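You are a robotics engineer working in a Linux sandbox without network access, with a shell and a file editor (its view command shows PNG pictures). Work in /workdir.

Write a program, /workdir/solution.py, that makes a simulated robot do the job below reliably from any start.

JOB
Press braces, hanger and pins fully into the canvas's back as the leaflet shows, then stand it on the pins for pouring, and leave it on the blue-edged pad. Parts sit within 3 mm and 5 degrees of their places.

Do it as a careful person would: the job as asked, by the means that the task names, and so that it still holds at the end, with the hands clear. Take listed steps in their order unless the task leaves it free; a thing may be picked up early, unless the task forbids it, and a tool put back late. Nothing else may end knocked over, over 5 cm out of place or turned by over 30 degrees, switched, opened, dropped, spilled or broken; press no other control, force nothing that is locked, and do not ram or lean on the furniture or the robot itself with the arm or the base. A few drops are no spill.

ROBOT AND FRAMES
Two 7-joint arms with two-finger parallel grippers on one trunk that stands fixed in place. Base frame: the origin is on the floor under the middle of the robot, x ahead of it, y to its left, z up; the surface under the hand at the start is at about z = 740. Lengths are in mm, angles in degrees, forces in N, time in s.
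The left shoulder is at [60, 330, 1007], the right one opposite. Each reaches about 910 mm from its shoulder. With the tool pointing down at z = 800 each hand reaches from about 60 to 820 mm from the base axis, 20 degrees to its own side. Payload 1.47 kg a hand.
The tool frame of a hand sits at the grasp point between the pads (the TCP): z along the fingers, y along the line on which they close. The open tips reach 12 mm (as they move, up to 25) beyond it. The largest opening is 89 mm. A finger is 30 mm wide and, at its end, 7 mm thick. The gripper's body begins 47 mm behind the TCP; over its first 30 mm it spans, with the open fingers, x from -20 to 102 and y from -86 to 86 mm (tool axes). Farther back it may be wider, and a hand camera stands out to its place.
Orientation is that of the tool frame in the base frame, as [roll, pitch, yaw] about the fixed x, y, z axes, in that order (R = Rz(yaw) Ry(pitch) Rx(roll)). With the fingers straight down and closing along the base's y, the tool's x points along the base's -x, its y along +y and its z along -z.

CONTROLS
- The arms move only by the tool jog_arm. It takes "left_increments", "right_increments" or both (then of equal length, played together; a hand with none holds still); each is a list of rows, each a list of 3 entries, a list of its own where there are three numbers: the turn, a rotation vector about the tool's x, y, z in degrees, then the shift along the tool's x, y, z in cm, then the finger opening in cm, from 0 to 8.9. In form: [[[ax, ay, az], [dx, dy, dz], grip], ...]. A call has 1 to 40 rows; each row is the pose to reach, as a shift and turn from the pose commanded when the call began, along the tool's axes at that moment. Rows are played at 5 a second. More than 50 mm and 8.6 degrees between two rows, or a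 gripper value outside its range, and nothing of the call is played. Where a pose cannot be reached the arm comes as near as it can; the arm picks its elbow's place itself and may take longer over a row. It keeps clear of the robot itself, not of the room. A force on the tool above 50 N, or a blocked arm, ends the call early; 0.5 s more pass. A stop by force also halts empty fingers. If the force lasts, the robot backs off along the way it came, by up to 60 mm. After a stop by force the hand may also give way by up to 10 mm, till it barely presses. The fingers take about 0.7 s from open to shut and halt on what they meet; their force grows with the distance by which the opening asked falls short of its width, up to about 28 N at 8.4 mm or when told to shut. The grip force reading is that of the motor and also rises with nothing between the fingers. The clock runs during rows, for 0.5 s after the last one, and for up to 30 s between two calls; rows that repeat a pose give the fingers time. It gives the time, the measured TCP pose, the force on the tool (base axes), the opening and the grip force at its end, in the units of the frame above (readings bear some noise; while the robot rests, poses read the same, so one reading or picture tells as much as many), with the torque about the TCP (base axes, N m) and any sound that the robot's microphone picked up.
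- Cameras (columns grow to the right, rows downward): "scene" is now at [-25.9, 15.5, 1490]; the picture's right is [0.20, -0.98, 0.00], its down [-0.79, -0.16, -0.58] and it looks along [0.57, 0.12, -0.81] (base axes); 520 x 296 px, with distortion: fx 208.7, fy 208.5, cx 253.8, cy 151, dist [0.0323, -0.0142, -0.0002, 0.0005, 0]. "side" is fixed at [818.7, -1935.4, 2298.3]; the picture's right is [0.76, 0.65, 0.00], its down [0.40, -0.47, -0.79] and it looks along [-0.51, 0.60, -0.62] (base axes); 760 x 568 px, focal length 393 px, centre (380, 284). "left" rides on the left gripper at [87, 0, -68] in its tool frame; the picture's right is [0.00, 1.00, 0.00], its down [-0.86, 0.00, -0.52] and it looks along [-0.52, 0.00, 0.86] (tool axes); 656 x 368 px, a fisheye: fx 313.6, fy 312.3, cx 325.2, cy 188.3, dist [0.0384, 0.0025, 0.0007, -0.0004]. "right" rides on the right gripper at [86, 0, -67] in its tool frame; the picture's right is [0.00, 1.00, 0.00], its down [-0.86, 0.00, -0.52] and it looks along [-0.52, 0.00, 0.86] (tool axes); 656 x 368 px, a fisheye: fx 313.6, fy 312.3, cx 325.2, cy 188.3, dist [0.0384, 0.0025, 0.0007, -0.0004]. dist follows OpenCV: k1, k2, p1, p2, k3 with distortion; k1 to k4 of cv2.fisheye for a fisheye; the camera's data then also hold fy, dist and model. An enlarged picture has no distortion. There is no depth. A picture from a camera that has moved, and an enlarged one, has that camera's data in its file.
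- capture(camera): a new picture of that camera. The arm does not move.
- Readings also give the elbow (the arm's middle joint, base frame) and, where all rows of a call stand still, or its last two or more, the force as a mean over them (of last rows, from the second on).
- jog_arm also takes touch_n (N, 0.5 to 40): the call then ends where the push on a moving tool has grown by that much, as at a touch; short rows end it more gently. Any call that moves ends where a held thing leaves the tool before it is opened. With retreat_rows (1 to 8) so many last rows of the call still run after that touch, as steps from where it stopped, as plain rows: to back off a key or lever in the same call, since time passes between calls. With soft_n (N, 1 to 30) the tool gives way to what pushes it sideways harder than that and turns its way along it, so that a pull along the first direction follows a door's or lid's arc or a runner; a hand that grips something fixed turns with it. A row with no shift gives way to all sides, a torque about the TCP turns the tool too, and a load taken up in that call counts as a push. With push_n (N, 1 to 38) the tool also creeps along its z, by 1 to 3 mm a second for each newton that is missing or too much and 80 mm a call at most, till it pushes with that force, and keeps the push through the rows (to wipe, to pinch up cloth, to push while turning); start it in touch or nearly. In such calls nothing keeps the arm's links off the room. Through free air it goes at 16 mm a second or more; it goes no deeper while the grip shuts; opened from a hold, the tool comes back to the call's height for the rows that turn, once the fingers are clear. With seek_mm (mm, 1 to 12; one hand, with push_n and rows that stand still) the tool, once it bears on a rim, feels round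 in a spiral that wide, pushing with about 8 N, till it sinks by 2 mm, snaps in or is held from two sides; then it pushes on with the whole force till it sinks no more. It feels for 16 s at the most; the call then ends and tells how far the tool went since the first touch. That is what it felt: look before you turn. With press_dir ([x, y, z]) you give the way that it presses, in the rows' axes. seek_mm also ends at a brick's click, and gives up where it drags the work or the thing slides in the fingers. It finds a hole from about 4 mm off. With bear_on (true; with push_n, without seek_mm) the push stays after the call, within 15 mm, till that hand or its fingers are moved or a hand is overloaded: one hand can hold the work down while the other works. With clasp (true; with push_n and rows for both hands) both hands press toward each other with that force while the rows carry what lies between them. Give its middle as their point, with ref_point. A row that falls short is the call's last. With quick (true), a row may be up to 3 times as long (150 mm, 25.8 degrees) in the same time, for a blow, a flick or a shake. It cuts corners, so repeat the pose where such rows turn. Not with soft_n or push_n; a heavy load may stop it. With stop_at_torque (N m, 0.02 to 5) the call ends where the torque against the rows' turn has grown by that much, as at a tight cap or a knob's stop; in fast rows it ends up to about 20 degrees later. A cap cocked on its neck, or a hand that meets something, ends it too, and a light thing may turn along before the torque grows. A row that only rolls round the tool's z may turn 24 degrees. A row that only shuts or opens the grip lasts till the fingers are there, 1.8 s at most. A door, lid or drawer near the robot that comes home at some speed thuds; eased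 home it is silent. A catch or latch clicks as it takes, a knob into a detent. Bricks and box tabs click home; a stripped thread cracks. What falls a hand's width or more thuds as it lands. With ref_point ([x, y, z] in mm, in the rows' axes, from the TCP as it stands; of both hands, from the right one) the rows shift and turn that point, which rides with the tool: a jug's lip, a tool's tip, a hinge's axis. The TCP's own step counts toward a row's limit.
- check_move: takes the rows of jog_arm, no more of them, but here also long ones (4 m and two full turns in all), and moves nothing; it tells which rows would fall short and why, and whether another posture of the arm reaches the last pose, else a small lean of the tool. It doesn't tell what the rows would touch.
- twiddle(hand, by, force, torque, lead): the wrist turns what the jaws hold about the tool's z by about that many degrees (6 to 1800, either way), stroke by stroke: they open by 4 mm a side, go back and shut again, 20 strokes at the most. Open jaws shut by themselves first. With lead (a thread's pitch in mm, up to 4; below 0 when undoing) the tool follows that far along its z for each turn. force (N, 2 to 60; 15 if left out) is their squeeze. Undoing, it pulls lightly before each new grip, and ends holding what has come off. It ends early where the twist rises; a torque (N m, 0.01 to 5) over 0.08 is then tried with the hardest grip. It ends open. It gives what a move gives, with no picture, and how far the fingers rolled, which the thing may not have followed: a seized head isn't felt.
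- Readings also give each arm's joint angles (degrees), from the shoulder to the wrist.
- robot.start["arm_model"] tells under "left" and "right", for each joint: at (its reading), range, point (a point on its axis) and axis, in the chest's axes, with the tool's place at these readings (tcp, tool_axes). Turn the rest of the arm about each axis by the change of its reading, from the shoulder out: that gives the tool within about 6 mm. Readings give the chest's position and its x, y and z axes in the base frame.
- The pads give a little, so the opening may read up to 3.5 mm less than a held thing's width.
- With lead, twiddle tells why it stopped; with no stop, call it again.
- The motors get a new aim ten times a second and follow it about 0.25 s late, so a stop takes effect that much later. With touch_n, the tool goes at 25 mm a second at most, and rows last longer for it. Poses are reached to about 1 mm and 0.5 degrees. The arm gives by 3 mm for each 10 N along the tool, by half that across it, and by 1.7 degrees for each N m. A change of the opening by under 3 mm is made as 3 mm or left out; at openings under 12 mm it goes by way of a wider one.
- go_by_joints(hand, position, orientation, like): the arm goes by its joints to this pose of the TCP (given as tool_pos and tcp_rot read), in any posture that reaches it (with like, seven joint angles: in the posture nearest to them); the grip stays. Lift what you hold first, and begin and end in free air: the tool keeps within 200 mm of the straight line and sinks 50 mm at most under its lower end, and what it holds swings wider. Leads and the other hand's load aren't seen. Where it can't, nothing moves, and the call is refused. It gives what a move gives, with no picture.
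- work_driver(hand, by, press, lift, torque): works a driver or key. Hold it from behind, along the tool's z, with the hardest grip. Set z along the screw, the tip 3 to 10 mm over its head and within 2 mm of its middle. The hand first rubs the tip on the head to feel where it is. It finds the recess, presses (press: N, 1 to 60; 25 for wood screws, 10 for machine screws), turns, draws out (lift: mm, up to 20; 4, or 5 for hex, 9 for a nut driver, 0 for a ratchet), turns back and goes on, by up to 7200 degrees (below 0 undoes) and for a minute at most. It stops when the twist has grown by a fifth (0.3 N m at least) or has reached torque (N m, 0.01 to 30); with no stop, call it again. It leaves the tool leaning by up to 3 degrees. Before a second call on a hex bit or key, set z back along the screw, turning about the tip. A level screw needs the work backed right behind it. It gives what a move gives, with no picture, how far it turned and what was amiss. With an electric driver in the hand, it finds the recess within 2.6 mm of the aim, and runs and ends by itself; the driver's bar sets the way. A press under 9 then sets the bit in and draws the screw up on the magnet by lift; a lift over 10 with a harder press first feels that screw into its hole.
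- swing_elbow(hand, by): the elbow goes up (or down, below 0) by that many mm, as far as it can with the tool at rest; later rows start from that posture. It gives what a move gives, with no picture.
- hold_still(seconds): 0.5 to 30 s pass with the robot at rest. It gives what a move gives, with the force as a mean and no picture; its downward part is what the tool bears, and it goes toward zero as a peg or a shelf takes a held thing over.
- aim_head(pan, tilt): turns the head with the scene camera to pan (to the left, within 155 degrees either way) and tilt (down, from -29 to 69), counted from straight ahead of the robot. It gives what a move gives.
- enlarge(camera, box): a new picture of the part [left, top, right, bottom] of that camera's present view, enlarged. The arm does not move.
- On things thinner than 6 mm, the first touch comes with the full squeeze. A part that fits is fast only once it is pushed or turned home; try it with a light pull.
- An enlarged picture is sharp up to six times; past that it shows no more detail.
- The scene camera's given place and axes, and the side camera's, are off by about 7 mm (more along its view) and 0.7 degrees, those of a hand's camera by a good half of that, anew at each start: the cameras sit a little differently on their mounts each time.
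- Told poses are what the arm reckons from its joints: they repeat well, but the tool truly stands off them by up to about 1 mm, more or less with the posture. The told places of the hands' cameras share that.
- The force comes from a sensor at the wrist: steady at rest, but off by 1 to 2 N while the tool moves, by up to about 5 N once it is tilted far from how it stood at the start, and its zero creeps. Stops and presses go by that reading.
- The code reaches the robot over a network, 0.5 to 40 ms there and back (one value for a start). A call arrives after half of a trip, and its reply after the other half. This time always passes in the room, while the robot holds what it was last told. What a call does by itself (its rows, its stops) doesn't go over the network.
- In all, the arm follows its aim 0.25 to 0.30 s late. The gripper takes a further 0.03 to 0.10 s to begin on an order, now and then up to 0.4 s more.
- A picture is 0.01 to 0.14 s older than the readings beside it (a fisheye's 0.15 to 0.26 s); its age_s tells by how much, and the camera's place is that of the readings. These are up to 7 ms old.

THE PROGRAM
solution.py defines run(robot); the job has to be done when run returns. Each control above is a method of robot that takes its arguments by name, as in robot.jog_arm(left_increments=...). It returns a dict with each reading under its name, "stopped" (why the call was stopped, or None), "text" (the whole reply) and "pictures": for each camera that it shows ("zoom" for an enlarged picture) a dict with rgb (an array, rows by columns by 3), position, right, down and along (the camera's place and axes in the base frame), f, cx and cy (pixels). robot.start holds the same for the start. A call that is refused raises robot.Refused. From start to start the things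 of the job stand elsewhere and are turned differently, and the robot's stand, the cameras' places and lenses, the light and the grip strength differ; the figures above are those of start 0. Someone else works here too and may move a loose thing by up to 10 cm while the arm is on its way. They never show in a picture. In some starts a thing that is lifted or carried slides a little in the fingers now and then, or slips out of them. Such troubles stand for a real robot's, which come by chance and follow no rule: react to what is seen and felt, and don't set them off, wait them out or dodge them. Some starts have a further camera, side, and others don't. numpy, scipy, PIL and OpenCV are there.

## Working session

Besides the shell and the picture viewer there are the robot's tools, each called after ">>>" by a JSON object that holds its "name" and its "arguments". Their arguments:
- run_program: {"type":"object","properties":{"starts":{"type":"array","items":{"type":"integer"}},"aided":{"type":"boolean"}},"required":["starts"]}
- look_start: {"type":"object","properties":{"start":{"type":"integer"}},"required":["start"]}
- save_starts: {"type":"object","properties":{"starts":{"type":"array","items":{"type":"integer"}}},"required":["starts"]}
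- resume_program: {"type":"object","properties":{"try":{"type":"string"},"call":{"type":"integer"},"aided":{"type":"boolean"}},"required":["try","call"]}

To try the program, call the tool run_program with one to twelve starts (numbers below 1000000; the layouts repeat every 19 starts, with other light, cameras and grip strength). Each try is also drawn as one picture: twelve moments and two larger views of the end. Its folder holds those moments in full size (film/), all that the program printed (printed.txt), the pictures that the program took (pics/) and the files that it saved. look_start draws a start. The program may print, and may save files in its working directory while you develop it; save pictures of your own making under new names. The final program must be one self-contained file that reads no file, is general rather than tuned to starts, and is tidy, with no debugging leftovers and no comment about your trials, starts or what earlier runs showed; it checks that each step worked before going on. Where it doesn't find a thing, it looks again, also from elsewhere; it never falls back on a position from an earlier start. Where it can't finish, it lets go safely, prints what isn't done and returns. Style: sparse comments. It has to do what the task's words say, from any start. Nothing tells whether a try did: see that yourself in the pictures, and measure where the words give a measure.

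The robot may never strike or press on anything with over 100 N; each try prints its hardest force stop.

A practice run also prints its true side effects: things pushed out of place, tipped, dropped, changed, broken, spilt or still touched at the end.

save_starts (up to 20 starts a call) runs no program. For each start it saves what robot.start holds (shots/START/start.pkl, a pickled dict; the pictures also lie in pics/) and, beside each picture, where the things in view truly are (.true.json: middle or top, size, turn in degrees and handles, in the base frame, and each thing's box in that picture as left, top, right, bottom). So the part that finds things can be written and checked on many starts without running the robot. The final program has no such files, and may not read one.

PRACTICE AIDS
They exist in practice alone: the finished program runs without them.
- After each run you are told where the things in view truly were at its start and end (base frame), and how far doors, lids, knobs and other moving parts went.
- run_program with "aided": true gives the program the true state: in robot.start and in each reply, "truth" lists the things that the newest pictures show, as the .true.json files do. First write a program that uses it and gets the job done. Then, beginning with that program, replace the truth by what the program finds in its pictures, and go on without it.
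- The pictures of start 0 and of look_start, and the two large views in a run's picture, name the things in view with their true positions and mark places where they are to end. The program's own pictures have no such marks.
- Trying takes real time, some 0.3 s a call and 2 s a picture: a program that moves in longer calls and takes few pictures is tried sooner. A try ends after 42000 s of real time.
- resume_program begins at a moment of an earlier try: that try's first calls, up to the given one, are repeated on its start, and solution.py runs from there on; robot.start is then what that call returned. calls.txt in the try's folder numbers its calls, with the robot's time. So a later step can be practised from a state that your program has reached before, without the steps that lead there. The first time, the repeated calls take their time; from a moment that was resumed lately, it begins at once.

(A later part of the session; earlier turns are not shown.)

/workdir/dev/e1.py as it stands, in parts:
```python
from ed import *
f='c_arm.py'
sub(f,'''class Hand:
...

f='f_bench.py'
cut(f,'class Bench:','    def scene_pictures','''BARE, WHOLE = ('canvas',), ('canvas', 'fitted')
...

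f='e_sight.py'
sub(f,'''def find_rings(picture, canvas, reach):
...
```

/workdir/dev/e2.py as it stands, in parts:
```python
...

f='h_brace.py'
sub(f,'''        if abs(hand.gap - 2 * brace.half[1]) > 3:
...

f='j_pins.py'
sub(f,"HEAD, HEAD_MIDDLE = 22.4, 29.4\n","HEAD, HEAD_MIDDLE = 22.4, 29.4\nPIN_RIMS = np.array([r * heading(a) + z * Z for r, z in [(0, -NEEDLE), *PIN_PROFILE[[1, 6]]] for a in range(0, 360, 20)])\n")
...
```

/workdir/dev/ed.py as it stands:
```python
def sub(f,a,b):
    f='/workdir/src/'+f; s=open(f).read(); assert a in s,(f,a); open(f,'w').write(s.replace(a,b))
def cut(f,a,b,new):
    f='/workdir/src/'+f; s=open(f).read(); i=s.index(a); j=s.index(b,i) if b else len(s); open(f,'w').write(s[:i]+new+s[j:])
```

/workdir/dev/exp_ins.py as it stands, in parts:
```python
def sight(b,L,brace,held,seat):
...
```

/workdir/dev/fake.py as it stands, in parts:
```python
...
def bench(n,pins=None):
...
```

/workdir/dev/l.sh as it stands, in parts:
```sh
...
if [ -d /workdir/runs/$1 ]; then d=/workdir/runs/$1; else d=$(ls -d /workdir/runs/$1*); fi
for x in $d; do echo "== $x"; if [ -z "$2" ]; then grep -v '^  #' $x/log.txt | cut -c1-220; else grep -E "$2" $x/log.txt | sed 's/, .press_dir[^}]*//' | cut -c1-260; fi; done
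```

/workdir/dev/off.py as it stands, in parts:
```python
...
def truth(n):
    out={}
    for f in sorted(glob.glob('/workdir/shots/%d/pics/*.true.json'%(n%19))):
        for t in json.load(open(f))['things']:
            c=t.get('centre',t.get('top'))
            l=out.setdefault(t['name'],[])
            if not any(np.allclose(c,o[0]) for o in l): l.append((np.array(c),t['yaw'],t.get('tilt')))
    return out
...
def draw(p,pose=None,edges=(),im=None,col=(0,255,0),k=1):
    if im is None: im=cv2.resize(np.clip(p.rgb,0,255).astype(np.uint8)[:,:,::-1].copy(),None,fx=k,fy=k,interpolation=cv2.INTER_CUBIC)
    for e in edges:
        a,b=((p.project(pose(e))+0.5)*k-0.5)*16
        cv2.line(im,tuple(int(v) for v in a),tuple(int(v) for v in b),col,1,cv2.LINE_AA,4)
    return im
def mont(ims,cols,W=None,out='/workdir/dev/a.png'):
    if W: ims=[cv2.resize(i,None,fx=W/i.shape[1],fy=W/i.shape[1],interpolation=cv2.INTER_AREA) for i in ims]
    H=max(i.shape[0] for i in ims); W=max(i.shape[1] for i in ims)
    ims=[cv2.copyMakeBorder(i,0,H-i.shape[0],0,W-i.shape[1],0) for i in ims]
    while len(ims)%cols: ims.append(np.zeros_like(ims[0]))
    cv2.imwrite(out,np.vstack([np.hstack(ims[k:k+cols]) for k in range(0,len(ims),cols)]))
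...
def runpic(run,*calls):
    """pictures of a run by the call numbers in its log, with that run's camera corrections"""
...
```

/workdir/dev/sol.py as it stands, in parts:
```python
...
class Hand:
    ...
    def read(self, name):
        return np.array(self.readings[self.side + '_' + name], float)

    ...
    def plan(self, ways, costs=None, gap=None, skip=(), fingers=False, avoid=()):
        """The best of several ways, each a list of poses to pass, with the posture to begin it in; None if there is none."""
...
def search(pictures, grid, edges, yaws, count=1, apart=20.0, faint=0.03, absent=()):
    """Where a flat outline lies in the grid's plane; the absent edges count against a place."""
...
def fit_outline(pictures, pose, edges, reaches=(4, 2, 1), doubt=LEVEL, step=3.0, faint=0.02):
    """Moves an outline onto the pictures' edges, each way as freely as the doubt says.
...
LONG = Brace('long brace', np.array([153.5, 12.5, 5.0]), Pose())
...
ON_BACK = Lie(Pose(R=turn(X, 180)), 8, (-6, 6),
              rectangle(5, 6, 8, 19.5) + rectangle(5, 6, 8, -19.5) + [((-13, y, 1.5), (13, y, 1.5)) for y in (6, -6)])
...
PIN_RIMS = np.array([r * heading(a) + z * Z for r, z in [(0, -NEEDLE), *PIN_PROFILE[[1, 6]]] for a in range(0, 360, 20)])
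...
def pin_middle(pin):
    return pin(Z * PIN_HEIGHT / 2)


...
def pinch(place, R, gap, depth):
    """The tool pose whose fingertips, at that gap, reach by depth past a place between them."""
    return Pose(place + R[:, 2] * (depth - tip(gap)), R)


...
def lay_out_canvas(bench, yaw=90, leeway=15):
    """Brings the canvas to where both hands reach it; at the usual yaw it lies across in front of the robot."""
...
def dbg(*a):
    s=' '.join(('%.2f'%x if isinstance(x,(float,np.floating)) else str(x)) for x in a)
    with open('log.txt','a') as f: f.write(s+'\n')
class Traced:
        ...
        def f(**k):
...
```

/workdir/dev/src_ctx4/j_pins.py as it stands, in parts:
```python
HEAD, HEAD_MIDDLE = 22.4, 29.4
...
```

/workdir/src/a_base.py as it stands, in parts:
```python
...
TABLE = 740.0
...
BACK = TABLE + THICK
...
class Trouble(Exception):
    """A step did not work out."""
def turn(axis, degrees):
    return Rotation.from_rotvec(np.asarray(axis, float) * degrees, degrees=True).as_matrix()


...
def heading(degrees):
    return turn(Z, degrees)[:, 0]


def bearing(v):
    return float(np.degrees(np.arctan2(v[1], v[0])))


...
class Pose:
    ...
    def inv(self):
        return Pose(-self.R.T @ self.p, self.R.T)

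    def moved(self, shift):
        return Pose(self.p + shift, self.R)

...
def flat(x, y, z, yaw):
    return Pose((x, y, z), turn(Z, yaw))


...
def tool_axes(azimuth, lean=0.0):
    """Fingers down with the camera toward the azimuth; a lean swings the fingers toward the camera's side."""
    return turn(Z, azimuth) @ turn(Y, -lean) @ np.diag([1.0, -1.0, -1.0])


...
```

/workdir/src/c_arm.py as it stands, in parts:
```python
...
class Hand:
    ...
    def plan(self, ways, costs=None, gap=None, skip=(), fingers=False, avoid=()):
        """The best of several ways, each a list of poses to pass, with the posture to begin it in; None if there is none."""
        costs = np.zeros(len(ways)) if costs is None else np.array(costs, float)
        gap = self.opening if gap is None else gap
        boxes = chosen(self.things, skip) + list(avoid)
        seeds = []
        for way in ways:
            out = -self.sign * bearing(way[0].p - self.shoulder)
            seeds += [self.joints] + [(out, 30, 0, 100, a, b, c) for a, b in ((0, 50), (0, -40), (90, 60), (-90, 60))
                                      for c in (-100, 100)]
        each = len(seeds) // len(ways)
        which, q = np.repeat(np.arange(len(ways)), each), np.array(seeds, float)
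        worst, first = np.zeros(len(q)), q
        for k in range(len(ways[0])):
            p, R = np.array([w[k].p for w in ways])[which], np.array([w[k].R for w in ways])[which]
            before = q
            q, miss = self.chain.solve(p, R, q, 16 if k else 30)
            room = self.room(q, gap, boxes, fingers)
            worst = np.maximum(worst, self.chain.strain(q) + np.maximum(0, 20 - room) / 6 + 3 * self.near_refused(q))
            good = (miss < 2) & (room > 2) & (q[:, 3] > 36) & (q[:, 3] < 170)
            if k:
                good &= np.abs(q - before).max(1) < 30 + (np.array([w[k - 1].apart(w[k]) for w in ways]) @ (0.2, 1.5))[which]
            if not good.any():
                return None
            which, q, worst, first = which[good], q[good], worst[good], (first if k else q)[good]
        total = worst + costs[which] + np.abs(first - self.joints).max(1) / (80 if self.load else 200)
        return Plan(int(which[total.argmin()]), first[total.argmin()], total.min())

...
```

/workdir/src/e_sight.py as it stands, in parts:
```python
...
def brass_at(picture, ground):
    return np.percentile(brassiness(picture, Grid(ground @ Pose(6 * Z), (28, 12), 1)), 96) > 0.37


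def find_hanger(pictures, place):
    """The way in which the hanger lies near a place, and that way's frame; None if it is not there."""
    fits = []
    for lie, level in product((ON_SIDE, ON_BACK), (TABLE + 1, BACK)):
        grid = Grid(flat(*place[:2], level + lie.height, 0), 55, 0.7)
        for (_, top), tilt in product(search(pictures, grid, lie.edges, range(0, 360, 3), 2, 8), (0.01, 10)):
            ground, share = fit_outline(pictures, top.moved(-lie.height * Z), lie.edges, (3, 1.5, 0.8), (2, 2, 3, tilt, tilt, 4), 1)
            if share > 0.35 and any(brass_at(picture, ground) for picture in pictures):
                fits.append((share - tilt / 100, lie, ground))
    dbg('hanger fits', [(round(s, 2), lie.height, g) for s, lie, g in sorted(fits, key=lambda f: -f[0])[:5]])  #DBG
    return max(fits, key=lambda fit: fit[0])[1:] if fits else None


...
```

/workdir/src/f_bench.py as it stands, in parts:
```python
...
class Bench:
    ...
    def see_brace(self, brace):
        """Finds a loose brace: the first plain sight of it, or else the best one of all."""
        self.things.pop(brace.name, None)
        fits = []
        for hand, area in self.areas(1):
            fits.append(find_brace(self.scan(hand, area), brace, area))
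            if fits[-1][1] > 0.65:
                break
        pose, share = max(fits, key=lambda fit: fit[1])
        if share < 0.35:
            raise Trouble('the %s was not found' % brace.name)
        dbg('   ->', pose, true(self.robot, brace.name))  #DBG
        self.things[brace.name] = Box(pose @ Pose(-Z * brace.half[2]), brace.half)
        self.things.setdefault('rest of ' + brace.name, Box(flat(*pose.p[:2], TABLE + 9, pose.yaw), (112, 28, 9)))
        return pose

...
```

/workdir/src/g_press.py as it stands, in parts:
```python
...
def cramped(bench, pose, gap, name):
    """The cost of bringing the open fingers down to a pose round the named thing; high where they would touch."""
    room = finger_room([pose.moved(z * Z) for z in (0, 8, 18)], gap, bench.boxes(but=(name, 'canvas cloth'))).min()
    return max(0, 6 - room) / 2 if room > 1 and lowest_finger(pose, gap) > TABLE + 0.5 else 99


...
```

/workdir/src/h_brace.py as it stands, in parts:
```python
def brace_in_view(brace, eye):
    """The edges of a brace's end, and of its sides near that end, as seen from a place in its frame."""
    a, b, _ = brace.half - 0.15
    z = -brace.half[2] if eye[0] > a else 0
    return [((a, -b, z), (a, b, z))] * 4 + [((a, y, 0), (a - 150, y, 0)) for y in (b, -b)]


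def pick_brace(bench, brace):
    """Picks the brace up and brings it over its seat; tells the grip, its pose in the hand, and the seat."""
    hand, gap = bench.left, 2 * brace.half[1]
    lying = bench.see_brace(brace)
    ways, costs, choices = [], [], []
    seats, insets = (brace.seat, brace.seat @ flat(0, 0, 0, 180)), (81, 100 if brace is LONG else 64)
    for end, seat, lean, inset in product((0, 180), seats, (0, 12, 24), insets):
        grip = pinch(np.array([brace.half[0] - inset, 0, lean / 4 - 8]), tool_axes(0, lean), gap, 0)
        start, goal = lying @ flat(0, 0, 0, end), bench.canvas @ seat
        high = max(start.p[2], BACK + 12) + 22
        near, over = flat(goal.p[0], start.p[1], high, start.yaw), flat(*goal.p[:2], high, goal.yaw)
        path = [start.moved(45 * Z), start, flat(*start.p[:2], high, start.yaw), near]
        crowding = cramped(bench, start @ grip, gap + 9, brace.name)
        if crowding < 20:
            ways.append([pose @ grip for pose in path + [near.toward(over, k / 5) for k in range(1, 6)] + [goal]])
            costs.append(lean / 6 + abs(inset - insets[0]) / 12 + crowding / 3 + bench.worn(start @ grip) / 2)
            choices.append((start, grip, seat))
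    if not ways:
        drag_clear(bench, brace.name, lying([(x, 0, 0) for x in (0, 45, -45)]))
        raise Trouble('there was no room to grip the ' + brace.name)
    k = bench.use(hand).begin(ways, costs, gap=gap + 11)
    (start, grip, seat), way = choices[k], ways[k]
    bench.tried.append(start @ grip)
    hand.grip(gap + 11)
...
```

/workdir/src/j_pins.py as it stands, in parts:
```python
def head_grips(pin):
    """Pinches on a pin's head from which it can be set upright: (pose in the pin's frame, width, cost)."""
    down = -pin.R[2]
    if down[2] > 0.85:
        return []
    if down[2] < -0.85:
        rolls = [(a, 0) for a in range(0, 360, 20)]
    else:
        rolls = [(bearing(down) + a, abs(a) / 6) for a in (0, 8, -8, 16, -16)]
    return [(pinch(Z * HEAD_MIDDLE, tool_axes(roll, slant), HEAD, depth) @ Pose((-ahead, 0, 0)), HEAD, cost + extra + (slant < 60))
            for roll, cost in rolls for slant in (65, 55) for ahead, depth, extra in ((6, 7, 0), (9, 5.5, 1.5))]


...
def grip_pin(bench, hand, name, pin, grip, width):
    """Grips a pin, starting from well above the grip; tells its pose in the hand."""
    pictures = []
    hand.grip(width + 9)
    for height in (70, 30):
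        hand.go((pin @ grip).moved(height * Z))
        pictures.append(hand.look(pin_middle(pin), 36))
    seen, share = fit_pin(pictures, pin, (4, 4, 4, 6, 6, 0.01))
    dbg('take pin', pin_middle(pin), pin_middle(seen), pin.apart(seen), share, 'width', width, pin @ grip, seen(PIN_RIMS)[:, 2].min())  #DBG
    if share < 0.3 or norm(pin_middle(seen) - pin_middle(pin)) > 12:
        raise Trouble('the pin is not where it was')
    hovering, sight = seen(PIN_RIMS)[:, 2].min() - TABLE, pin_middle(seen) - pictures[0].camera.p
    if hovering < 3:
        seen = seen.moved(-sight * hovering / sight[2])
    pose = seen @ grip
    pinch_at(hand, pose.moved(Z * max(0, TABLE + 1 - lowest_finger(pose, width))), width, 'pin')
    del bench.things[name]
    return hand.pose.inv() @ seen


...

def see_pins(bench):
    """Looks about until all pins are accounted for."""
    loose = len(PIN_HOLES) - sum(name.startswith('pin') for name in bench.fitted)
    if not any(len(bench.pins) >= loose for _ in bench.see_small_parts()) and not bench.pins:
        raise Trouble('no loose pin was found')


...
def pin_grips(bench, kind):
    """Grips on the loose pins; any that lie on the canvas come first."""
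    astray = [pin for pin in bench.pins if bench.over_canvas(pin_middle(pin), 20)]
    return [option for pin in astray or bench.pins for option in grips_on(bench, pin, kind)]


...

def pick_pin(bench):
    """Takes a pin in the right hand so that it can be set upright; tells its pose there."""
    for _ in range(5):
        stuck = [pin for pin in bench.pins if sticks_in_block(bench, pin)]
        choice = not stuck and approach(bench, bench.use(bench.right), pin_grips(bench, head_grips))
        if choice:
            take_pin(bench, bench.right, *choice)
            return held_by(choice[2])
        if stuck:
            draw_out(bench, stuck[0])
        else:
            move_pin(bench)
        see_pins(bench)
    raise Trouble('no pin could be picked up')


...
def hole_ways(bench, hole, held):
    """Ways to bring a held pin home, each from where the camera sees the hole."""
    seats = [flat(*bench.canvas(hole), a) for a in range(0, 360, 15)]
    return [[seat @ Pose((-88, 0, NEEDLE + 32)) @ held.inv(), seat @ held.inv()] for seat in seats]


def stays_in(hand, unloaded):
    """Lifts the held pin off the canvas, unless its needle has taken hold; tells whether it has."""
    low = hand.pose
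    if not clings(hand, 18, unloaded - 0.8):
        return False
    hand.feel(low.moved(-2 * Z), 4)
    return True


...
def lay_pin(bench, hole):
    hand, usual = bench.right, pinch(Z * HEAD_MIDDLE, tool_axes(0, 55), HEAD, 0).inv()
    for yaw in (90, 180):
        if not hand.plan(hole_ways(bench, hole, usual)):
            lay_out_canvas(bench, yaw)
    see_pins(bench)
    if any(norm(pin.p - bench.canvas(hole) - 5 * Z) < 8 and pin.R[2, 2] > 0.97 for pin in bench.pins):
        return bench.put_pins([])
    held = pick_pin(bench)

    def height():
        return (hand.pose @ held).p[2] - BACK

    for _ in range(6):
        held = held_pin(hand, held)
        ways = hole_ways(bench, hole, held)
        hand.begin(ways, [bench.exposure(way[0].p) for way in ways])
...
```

View /workdir/dev/a.png

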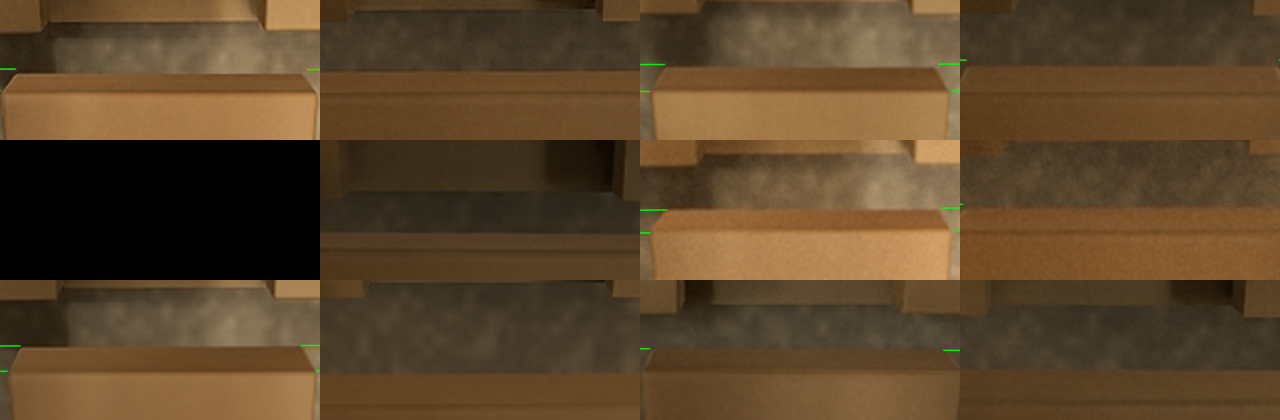

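```bash
cd /workdir; cat > /tmp/e.py <<'E'
from ed import *
sub('h_brace.py','''    z = -brace.half[2] if eye[0] > a else 0
    return [((a, -b, z), (a, b, z))] * 4 + ''','''    return [((a, -b, z), (a, b, z)) for z in (0, -9 * (eye[0] > a + 5))] * 2 + ''')
sub('h_brace.py','''    seats, insets = (brace.seat, brace.seat @ flat(0, 0, 0, 180)), (81, 100 if brace is LONG else 64)
    for end, seat, lean, inset in product((0, 180), seats, (0, 12, 24), insets):
''','''    for end, seat, lean, inset in product((0, 180), (brace.seat, brace.seat @ flat(0, 0, 0, 180)), (0, 12, 24), (72, 55)):
''')
sub('h_brace.py','lean / 6 + abs(inset - insets[0]) / 12 + crowding / 3','lean / 6 - inset / 10 + crowding / 3')
sub('j_pins.py','def head_grips(pin):','def head_grips(pin, slants=SLANTS):')
sub('j_pins.py','def head_grips(pin, slants','SLANTS = (65, 55)\n\n\ndef head_grips(pin, slants')
sub('j_pins.py','for slant in (65, 55) for','for slant in slants for')
sub('j_pins.py','def pick_pin(bench):','def pick_pin(bench, slants):')
sub('j_pins.py','pin_grips(bench, head_grips))','pin_grips(bench, lambda pin: head_grips(pin, slants)))')
sub('j_pins.py','''def stays_in(hand''','''def slants_for(bench, hole):
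    """The slants of the hand at which it reaches a hole with some to spare; the canvas is moved if there is none."""
    hand = bench.right
    for yaw in (90, 180, 90):
        beyond = hole + 15 * heading(bearing(bench.canvas(hole) - hand.shoulder) - bench.canvas.yaw)
        helds = [pinch(Z * HEAD_MIDDLE, tool_axes(0, slant), HEAD, 7).inv() for slant in SLANTS]
        slants = [slant for slant, held in zip(SLANTS, helds) if hand.plan(hole_ways(bench, beyond, held), gap=HEAD)]
        dbg('slants', slants)  #DBG
        if slants:
            return slants
        lay_out_canvas(bench, yaw)
    raise Trouble('the hole is out of reach')


def stays_in(hand''')
cut('j_pins.py','''    hand, usual = bench.right''','''    see_pins(bench)
    if any(norm''','''    hand, slants = bench.right, slants_for(bench, hole)
''')
sub('j_pins.py','held = pick_pin(bench)','held = pick_pin(bench, slants)')
E
cd dev; ./py /tmp/e.py; cd ..; python3 dev/build.py; grep -E '#(47[0-9]|46[89]|52[0-9]|53[0-9]) .*pic' runs/046_start22/log.txt | cut -c1-80; cat > /tmp/t.py <<'E'
from off import *
import re
sol.dbg=lambda *a:None
L=open('/workdir/runs/046_start22/log.txt').read().split('\n')
cs=[int(l.split()[0][1:]) for l in L if ' pic ' in l and l.startswith('  #') and 518<int(l.split()[0][1:])<535]
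P=runpic('046_start22',*cs)
g=flat(615.3,-149.3,743.1,79.7)
mont([draw(p,g,ON_BACK.edges) for p in P],3,420)
E
dev/py /tmp/t.py; cat dev/fake.py | head -40
```

```text
  #470 pic {'camera': 'right', 'box': [209, 38, 439, 268]}
  #475 pic {'camera': 'right', 'box': [210, 42, 439, 271]}
  #524 pic {'camera': 'right', 'box': [211, 42, 439, 271]}
  #533 pic {'camera': 'right', 'box': [254, 171, 405, 323]}
from off import *
import pickle
class Fake:
    def __init__(s,n): s.start=pickle.load(open('/workdir/shots/%d/start.pkl'%(n%19),'rb')); s.truth=None
def bench(n,pins=None):
    b=Bench(Fake(n)); T=truth(n)
    b.pad=flat(*T['blue-edged pad'][0][0],0)
    c,yaw,_=T.get('leaflet',[(b.pad.p+(285,0,133),-90,0)])[0]; foot=flat(*c,yaw); b.put_leaflet(flat(*(c-turn(Z,yaw)@SHEET((0,150,0)))[:2],TABLE,yaw))
    c,yaw,_=T['pin block'][0]; b.things['block']=Box(flat(*c,yaw),np.array([55.,90,10]))
    c,yaw,_=T.get('brace rest',[(b.pad.p+(0,340,10),-90,0)])[0]; b.things['rest']=Box(flat(*c,yaw),np.array([56.,112,10]))
    if pins: b.put_pins(pins)
    b.put_canvas(work_place(b,90))
    return b
def scan_pins(n):
    import os
    d='/workdir/runs/010_start%d'%n; f=d+'/pins.pkl'
    if not os.path.exists(f):
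        F=sorted(glob.glob(d+'/pics/*zoom.png'))[-4:-1]; cal=pickle.load(open(d+'/cal.pkl','rb')); P=[load(x,Pose(cal[2],cal[3])) for x in F]
        pad=flat(*truth(n)['blue-edged pad'][0][0],0); old=sol.dbg; sol.dbg=lambda*a:None
        pins=find_pins(P,Box(pad@Pose((10,-340,0)),(270,200))); sol.dbg=old
        pickle.dump([(p.p,p.R) for p in pins],open(f,'wb'))
    return [Pose(*p) for p in pickle.load(open(f,'rb'))]
def setq(b,h,q):
    p,R=(a[0] for a in h.chain.forward(q[None])[:2])
    b.readings[h.side+'_joint angles']=q; b.readings[h.side+'_tool_pos']=p; b.readings[h.side+'_tcp_rot']=Rotation.from_matrix(R).as_euler('xyz',degrees=True)
def parked(b):
    for h in (b.left,b.right): setq(b,h,h.plan([[h.rest]])[1])
    return b
def benchof(run,state):
    b=Bench(Fake(int(run.split('start')[1]))); b.readings.update(left_gripper_force=0,right_gripper_force=0)
    g=dict(globals()); exec(open('/workdir/runs/%s/state%d.py'%(run,state)).read(),g); g['restore'](b)
    return parked(b)
```

View /workdir/dev/a.png

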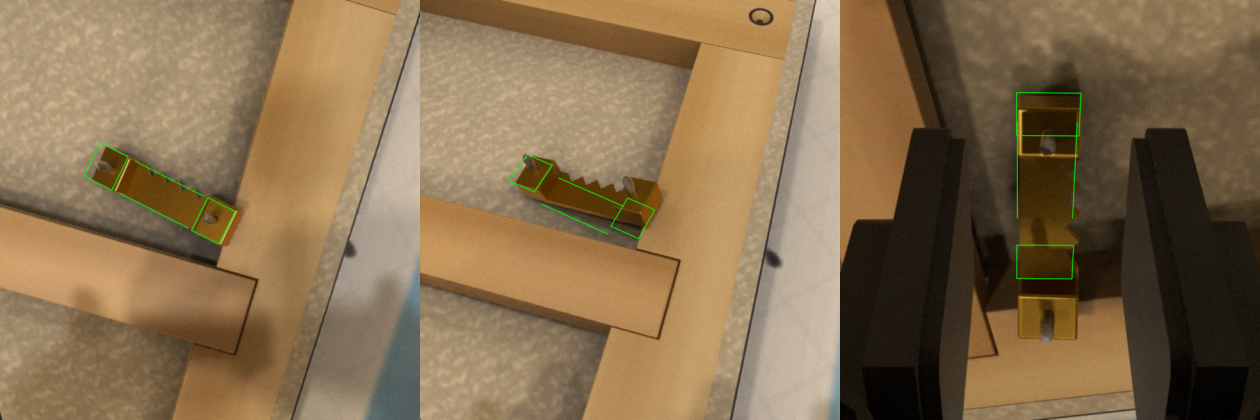

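```bash
cd /workdir; cat > /tmp/e.py <<'E'
from ed import *
cut('e_sight.py','''        for (_, top), tilt in product(''','''    dbg('hanger fits\'''','''        for (_, top), slope in product(search(pictures, grid, lie.edges, range(0, 360, 3), 2, 8), (None, 0, 19, -19)):
            start, tilt = top.moved(-lie.height * Z), 0.01 if slope is None else 10
            if slope:
                start = start.moved((8 if level < BACK else -7) * Z) @ Pose(R=turn(Y, slope))
            ground, share = fit_outline(pictures, start, lie.edges, (4, 3, 1.5, 0.8), (2, 2, 3, tilt, tilt, 4), 1)
            if share > 0.35 and any(brass_at(picture, ground) for picture in pictures):
                fits.append((share - tilt / 120, lie, ground))
''')
sub('g_press.py','''    options.sort(key=lambda option: option[0])
''','''    options = sorted((option for option in options if bench.worn(option[1][1] @ option[1][2]) < 10), key=lambda option: option[0])
''')
cut('g_press.py','''    options = [(cost + crowding + bench.worn''','''    for batch in''','''    ranked = []
    for name, pose, grip, width, cost in options:
        crowding, worn = cramped(bench, pose @ grip, width + 9, name), bench.worn(pose @ grip)
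        if crowding < 20 and worn < 8:
            ranked.append((cost + crowding + worn, (name, pose, grip, width)))
    ranked.sort(key=lambda option: option[0])
''')
sub('g_press.py','for batch in (options[:25], options[25:200]):','for batch in (ranked[:25], ranked[25:200]):')
sub('l_run.py','''    bench.readings['snaps'] = 0
    for attempt''','''    bench.readings['snaps'], bench.tried = 0, []
    for attempt''')
E
cd dev; ./py /tmp/e.py; cd ..; python3 dev/build.py; cat > /tmp/t.py <<'E'
from off import *
import re
sol.dbg=lambda *a:None
for d in sorted(glob.glob('/workdir/runs/046_start*')):
    run=d.split('/')[-1]; L=open(d+'/log.txt').read().split('\n'); n=0
    for i,l in enumerate(L):
        if l.startswith('hanger [') and 'None' not in l:
            n+=1
            if n<3 or n>5: continue
            cs=[int(x.split()[0][1:]) for x in L[:i] if ' pic ' in x and x.startswith('  #')][-2:]
            place=np.array([float(v) for v in re.findall(r'-?\d+\.?\d*',l)[:3]])
            t=time.time(); f=find_hanger(runpic(run,*cs),place)
            print(run[-2:],cs[0],l[l.index('<'):].replace("'centre'","").replace("'",""),'|',f and (f[0].height,f[1]),'%.1fs'%(time.time()-t))
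E
dev/py /tmp/t.py | cut -c1-200; grep -B6 -m1 'TROUBLE.*hanger is not' runs/046_start24/log.txt runs/046_start28/log.txt runs/045_start31/log.txt | grep -E 'take hanger' | cut -c1-200
```

```text
22 470 <[ 609.9 -151.7  744.1] [-0.   0.  72.1]> [{: [611.0, -150.0, 759.0], yaw: -108.0, tilt: 162}] | (8, <[ 609.6 -153.8  751.7] [-1.5 18.3 72.1]>) 2.6s
22 519 <[ 615.3 -149.3  743.1] [-0.  -0.  79.7]> [{: [615.0, -150.0, 759.0], yaw: -100.0, tilt: 162}] | (8, <[ 615.1 -152.9  750.9] [-1.3 17.1 80.6]>) 2.6s
22 579 <[ 615.  -150.1  743.5] [-0.  -0.  79.6]> [{: [615.0, -150.0, 759.0], yaw: -100.0, tilt: 162}] | (8, <[ 614.9 -153.   751.3] [-0.6 17.4 80.4]>) 2.7s
24 387 <[ 726.4 -247.   739.6] [ -0.    0.  -86.6]> [{: [689.0, -328.0, 746.0], yaw: 94.0, tilt: 90}] | (12, <[ 726.7 -246.8  739.9] [  0.    0.  -86.5]>) 2.5s
24 434 <[ 684.4 -328.1  739.8] [ -0.    0.  -85.6]> [{: [689.0, -328.0, 746.0], yaw: 94.0, tilt: 90}] | (12, <[ 684.6 -327.4  740.9] [ -0.    0.  -85.5]>) 2.4s
24 484 <[ 664.9 -306.6  739.8] [  -0.     0.  -100.3]> [{: [669.0, -307.0, 746.0], yaw: -100.0, tilt: 90}] | (12, <[ 665.2 -305.9  740.2] [  -0.     0.  -100.3]>) 2.2s
28 406 <[ 384.9 -467.8  739.3] [-0.  -0.  -1.4]> [{: [385.0, -464.0, 746.0], yaw: -1.0, tilt: 90}] | (12, <[ 385.  -468.5  739.9] [-0.  -0.  -1.4]>) 2.4s
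35 454 <[ 585.5 -399.6  739.6] [  0.   -0.  150.4]> [{: [585.0, -400.0, 748.0], yaw: -30.0, tilt: 180}] | (8, <[ 584.8 -399.   740.4] [  0.   -0.  150.4]>) 2.6s
36 476 <[ 746.8 -293.3  739.9] [  0.   -0.  150.3]> [{: [745.0, -297.0, 746.0], yaw: 150.0, tilt: 90}] | (12, <[ 746.4 -292.9  740.3] [  0.   -0.  150.4]>) 2.5s
runs/046_start24/log.txt-take hanger <[ 726.7 -247.2  740. ] [  0.    0.  -85.1]> 0.19
runs/046_start28/log.txt-take hanger <[ 340.1 -423.   740. ] [-0.   0.  -1.5]> 0.08
runs/045_start31/log.txt-take hanger <[ 477.9 -221.1  740. ] [ -0.   0. 114.]> 0.21
```

```bash
cd /workdir; f(){ sed 's/np.float64//g; s/, .press_dir[^}]*//' | cut -c1-${1:-200}; }; grep -B4 -m1 'TROUBLE.*did not get' runs/046_start35/log.txt | f 170; echo; grep -v '^  #' runs/046_start37/log.txt | grep -B5 -A7 -m1 'brace was not found' | grep -E '^(short|   ->|TROUBLE)' | f 190; echo; grep -v '^  #' runs/046_start42/log.txt | grep -B3 -m1 'TROUBLE.*has shifted' | f; for r in 046_start35 046_start37 046_start41 045_start43; do echo == $r; awk '/STATE.* 15 clock/{f=1} f' runs/$r/log.txt | grep -E '^(INJ|standing|TROUBLE|landed)|left the tool|   -> ' | f 150 | head -6; done
```

```text
  #707 pic {'camera': 'right', 'box': [254, 121, 410, 277]}
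take pin [ 395.56 -302.87  750.07] [ 393.49 -302.46  751.7 ] (3.9523031753460596, 6.645277472334499) 0.81 width 22.40 <[ 380.1 -303.4  770.9] [-180.    25.3 -178. ]> 741.
  #708 925s jog r [379.8, -303.9, 801.1] [179.9, 25.5, -177.9] F [0.7, 0.6, 1.5] g 32.00 q [-83, -25, 70, 168, -78, -30, -108]   right hand out of reach, approached as fa
  #710 927s jog r [379.8, -303.9, 801.1] [179.9, 25.5, -177.9] F [0.7, 0.5, 1.5] g 32.00 q [-83, -25, 70, 168, -78, -30, -108]   right hand out of reach, approached as fa
TROUBLE fitting the third pin the right hand did not get to its place (out of reach) call 711

short brace [(0.34, <[501.4 320.8 769.1] [  0.    0.1 156.8]>), (0.33, <[501.4 320.8 769.1] [  0.    0.1 156.8]>), (0.33, <[501.4 320.8 769.1] [ -0.    0.1 156.8]>), (0.16, <[533.6 182.4 754
short brace [(0.19, <[ 522.1 -132.1  768.8] [  0.   -0.3 177.9]>), (0.17, <[518.2 166.1 773.4] [0.  0.5 1.8]>), (0.12, <[492.4 168.5 767.9] [ -0.   -1.4 179.2]>), (0.09, <[505.6  58.3 757.1]
short brace [(0.09, <[344.5 755.3 754.7] [-0.  -0.7  0.5]>), (0.08, <[330.5 755.5 754.3] [0.  0.2 0.8]>), (0.08, <[343.7 757.4 766.6] [ 0.  -0.1 -0.2]>), (0.07, <[330.  757.4 766.9] [-0.  0.
short brace [(0.14, <[ 547.3 -146.8  758.9] [ 0.  -1.  -0.4]>), (0.13, <[ 481.6 -154.8  767.2] [-0.   0.2  3.3]>), (0.12, <[ 543.3 -134.8  771.2] [-0.  -0.3  0.4]>), (0.11, <[ 452.7 -183.   
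TROUBLE fitting the short brace the short brace was not found call 394
   -> <[506.2  18.8 758. ] [-0.   0.  90.1]> [{'centre': [506.0, 19.0, 749.0], 'yaw': 90.0, 'tilt': 0}]
short brace [(0.67, <[501.7 320.5 767.9] [  0.    0.4 156.8]>), (0.67, <[501.7 320.5 767.9] [ -0.    0.4 156.8]>), (0.67, <[501.7 320.5 767.9] [  0.    0.4 156.8]>), (0.14, <[533.8 182.  753
   -> <[501.7 320.5 767.9] [  0.    0.4 156.8]> [{'centre': [502.0, 321.0, 765.0], 'yaw': -113.0, 'tilt': 0}]

take pin [ 593.15 -313.52  749.57] [ 589.56 -316.76  756.46] (11.873781969075893, 14.29417660147232) 0.54 width 22.40 <[ 582.8 -321.8  769.9] [-180.    18.1 -141.4]> 743.44
lifted 0.30
held pin <[-20.6   0.   30.1] [180. -65.   0.]> <[-11.7  -0.4  41.1] [-178.9  -39.7   -0.1]> 0.33 22.40
TROUBLE fitting the first pin the pin has shifted in the fingers call 571
== 046_start35
   -> <[522.6  16.9 758. ] [-0.   0.  90.2]> [{'centre': [523.0, 17.0, 749.0], 'yaw': 90.0, 'tilt': 0}]
INJECTED canvas [605.0, -123.7, 846.6] [179.6, -21.8, 0.4]
TROUBLE standing the canvas on its pins the canvas slipped in the fingers call 929
   -> <[545.8  34.9 758. ] [-0.  -0.  90.8]> [{'centre': [546.0, 35.0, 749.0], 'yaw': 91.0, 'tilt': 0}]
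   -> <[524.8  19.4 758. ] [-0.   0.  90.1]> [{'centre': [525.0, 20.0, 749.0], 'yaw': 90.0, 'tilt': 0}]
landed [-0.04  1.46  3.53] [ 0.5  0.1 -1.2] 18.00
== 046_start37
   -> <[505.   17.6 758. ] [-0.   0.  90.3]> [{'centre': [505.0, 18.0, 749.0], 'yaw': 90.0, 'tilt': 0}]
INJECTED canvas [590.0, -124.8, 837.3] [179.5, -18.9, 0.6]
TROUBLE standing the canvas on its pins the canvas slipped in the fingers call 1026
   -> <[527.   32.7 758. ] [ 0.   0.  90.6]> [{'centre': [527.0, 33.0, 749.0], 'yaw': 91.0, 'tilt': 0}]
   -> <[504.   19.6 758. ] [-0.   0.  90.2]> [{'centre': [504.0, 20.0, 749.0], 'yaw': 90.0, 'tilt': 0}]
landed [0.44 0.34 0.43] [ 0.6 -0.5 -1.8] 17.90
== 046_start41
   -> <[587.8 -29.3 758. ] [-0.  -0.  90.5]> [{'centre': [587.0, -30.0, 749.0], 'yaw': 90.0, 'tilt': 0}]
INJECTED canvas [531.9, -89.9, 1024.8] [-166.7, 0.1, 90.7]
landed [-138.25  -88.44   32.83] [0.4 2.2 1. ] 18.00
  #1269 1713s jog r [592.2, -39.3, 1008.3] [164.6, 0.0, 90.4] F [-0.9, -0.1, 0.1] g 0.00 q [25, 15, 7, 95, -12, 57, -54]  stopped in row 10 (right han
INJECTED canvas [592.2, -39.3, 1008.3] [164.6, 0.0, 90.4]
TROUBLE standing the canvas on its pins the canvas slipped in the fingers call 1272
== 045_start43
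   -> <[622.5  87.  758. ] [ -0.   0. 180.]> [{'centre': [623.0, 87.0, 749.0], 'yaw': -180.0, 'tilt': 0}]
   -> <[584.3 129.7 758. ] [-0.  -0.  89.9]> [{'centre': [584.0, 130.0, 749.0], 'yaw': 90.0, 'tilt': 0}]
  #817 1116s jog r [653.3, -28.8, 824.4] [179.8, -15.3, 0.0] F [-0.3, 0.4, 0.3] g 0.00 q [31, 38, -3, 92, -10, 37, 36]  stopped in row 5 (right hand):
TROUBLE standing the canvas on its pins the canvas slipped in the fingers call 818
   -> <[585.1 130.2 758. ] [-0. -0. 90.]> [{'centre': [585.0, 130.0, 749.0], 'yaw': 90.0, 'tilt': 0}]
landed [ 0.47 -0.22  7.03] [ 0.9  0.  -3.3] 18.10
```

```bash
cd /workdir; cat > /tmp/e.py <<'E'
from ed import *
sub('c_arm.py','(q[:, 3] < 170)','(q[:, 3] < 164)')
sub('f_bench.py','''        if share < 0.35:
            raise Trouble('the %s was not found' % brace.name)''','''        if share < 0.28:
            raise Trouble('the %s was not found' % brace.name)''')
sub('j_pins.py','(4, 4, 4, 6, 6, 0.01)','(4, 4, 4, 6, 3, 0.01)')
cut('j_pins.py','''    hovering, sight = ''','''    pose = seen @ grip''','''    floor, sight = pin(PIN_RIMS)[:, 2].min(), pin_middle(seen) - pictures[0].camera.p
    hovering = seen(PIN_RIMS)[:, 2].min() - (floor if floor > TABLE + 2.5 else TABLE)
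    seen = seen.moved(-sight * hovering / sight[2])
''')
E
cd dev; ./py /tmp/e.py; cd ..; python3 dev/build.py; for d in runs/03[23]* runs/04[35]*; do grep -B3 'TROUBLE standing' $d/log.txt | grep -E 'left the tool|TROUBLE' | head -2 | sed 's/q \[[^]]*\]//' | cut -c1-110 | sed "s|^|$(basename $d) |"; done; grep STATE runs/045_start42/log.txt | tail -2; grep STATE runs/045_start28/log.txt | tail -2; grep -h '^pin' runs/04[56]*/log.txt | awk '{gsub(/[\[\]]/," "); if ($NF>0.6) print int($4+0.5)}' | sort -n | uniq -c | tr '\n' ' '
```

```text
033_start13 TROUBLE standing the canvas on its pins no way to turn the canvas over was found call 869
033_start13 TROUBLE standing the canvas on its pins no way to turn the canvas over was found call 873
033_start15   #771 1018s jog r [502.8, -112.9, 960.1] [179.2, -76.2, 0.3] F [-0.9, 1.7, 1.8] g 0.00   stopped in row 24 (r
033_start15 TROUBLE standing the canvas on its pins the canvas slipped in the fingers call 772
033_start6   #775 1034s jog r [695.6, -96.1, 824.8] [179.9, -15.6, 3.0] F [0.5, -0.6, 0.3] g 0.00   stopped in row 6 (rig
033_start6 TROUBLE standing the canvas on its pins the canvas slipped in the fingers call 776
033_start7   #782 1068s jog r [671.9, 0.8, 1034.0] [147.3, -0.4, 91.1] F [-1.9, 0.5, -0.1] g 0.00   stopped in row 13 (ri
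033_start7 TROUBLE standing the canvas on its pins the canvas slipped in the fingers call 783
033_start8   #784 1055s jog l [499.9, 237.2, 804.5] [-179.9, 0.0, -0.1] F [-0.3, -0.2, 0.5] g 0.00   stopped in row 5 (le
033_start8 TROUBLE standing the canvas on its pins the canvas slipped in the fingers call 785
045_start43   #817 1116s jog r [653.3, -28.8, 824.4] [179.8, -15.3, 0.0] F [-0.3, 0.4, 0.3] g 0.00   stopped in row 5 (rig
045_start43 TROUBLE standing the canvas on its pins the canvas slipped in the fingers call 818
STATE 767 15 clock 996.50
STATE 827 16 clock 1116.10
STATE 710 15 clock 941.60
STATE 753 16 clock 1041.90
      2 746      23 747      47 748     173 749     289 750      47 751       7 752       3 753       3 754      23 755       6 756       2 757       1 758       1 768       1 769       5 776       3 777       1 780       3 781       1 783       1 784 
```

```bash
cd /workdir && wc -l src/*.py && ls runs | tail -20
```

```text
   118 src/a_base.py
    59 src/b_picture.py
   454 src/c_arm.py
   152 src/d_outline.py
   188 src/e_sight.py
   131 src/e_sight_pin.py
   235 src/f_bench.py
    95 src/g_canvas.py
   155 src/g_press.py
    93 src/h_brace.py
   181 src/i_hanger.py
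   289 src/j_pins.py
   153 src/k_flip.py
    49 src/l_run.py
  2352 total
045_start38
045_start39
045_start40
045_start41
045_start42
045_start43
045_start46
045_start48
046_start19
046_start22
046_start24
046_start26
046_start28
046_start32
046_start35
046_start36
046_start37
046_start41
046_start42
046_start48
```

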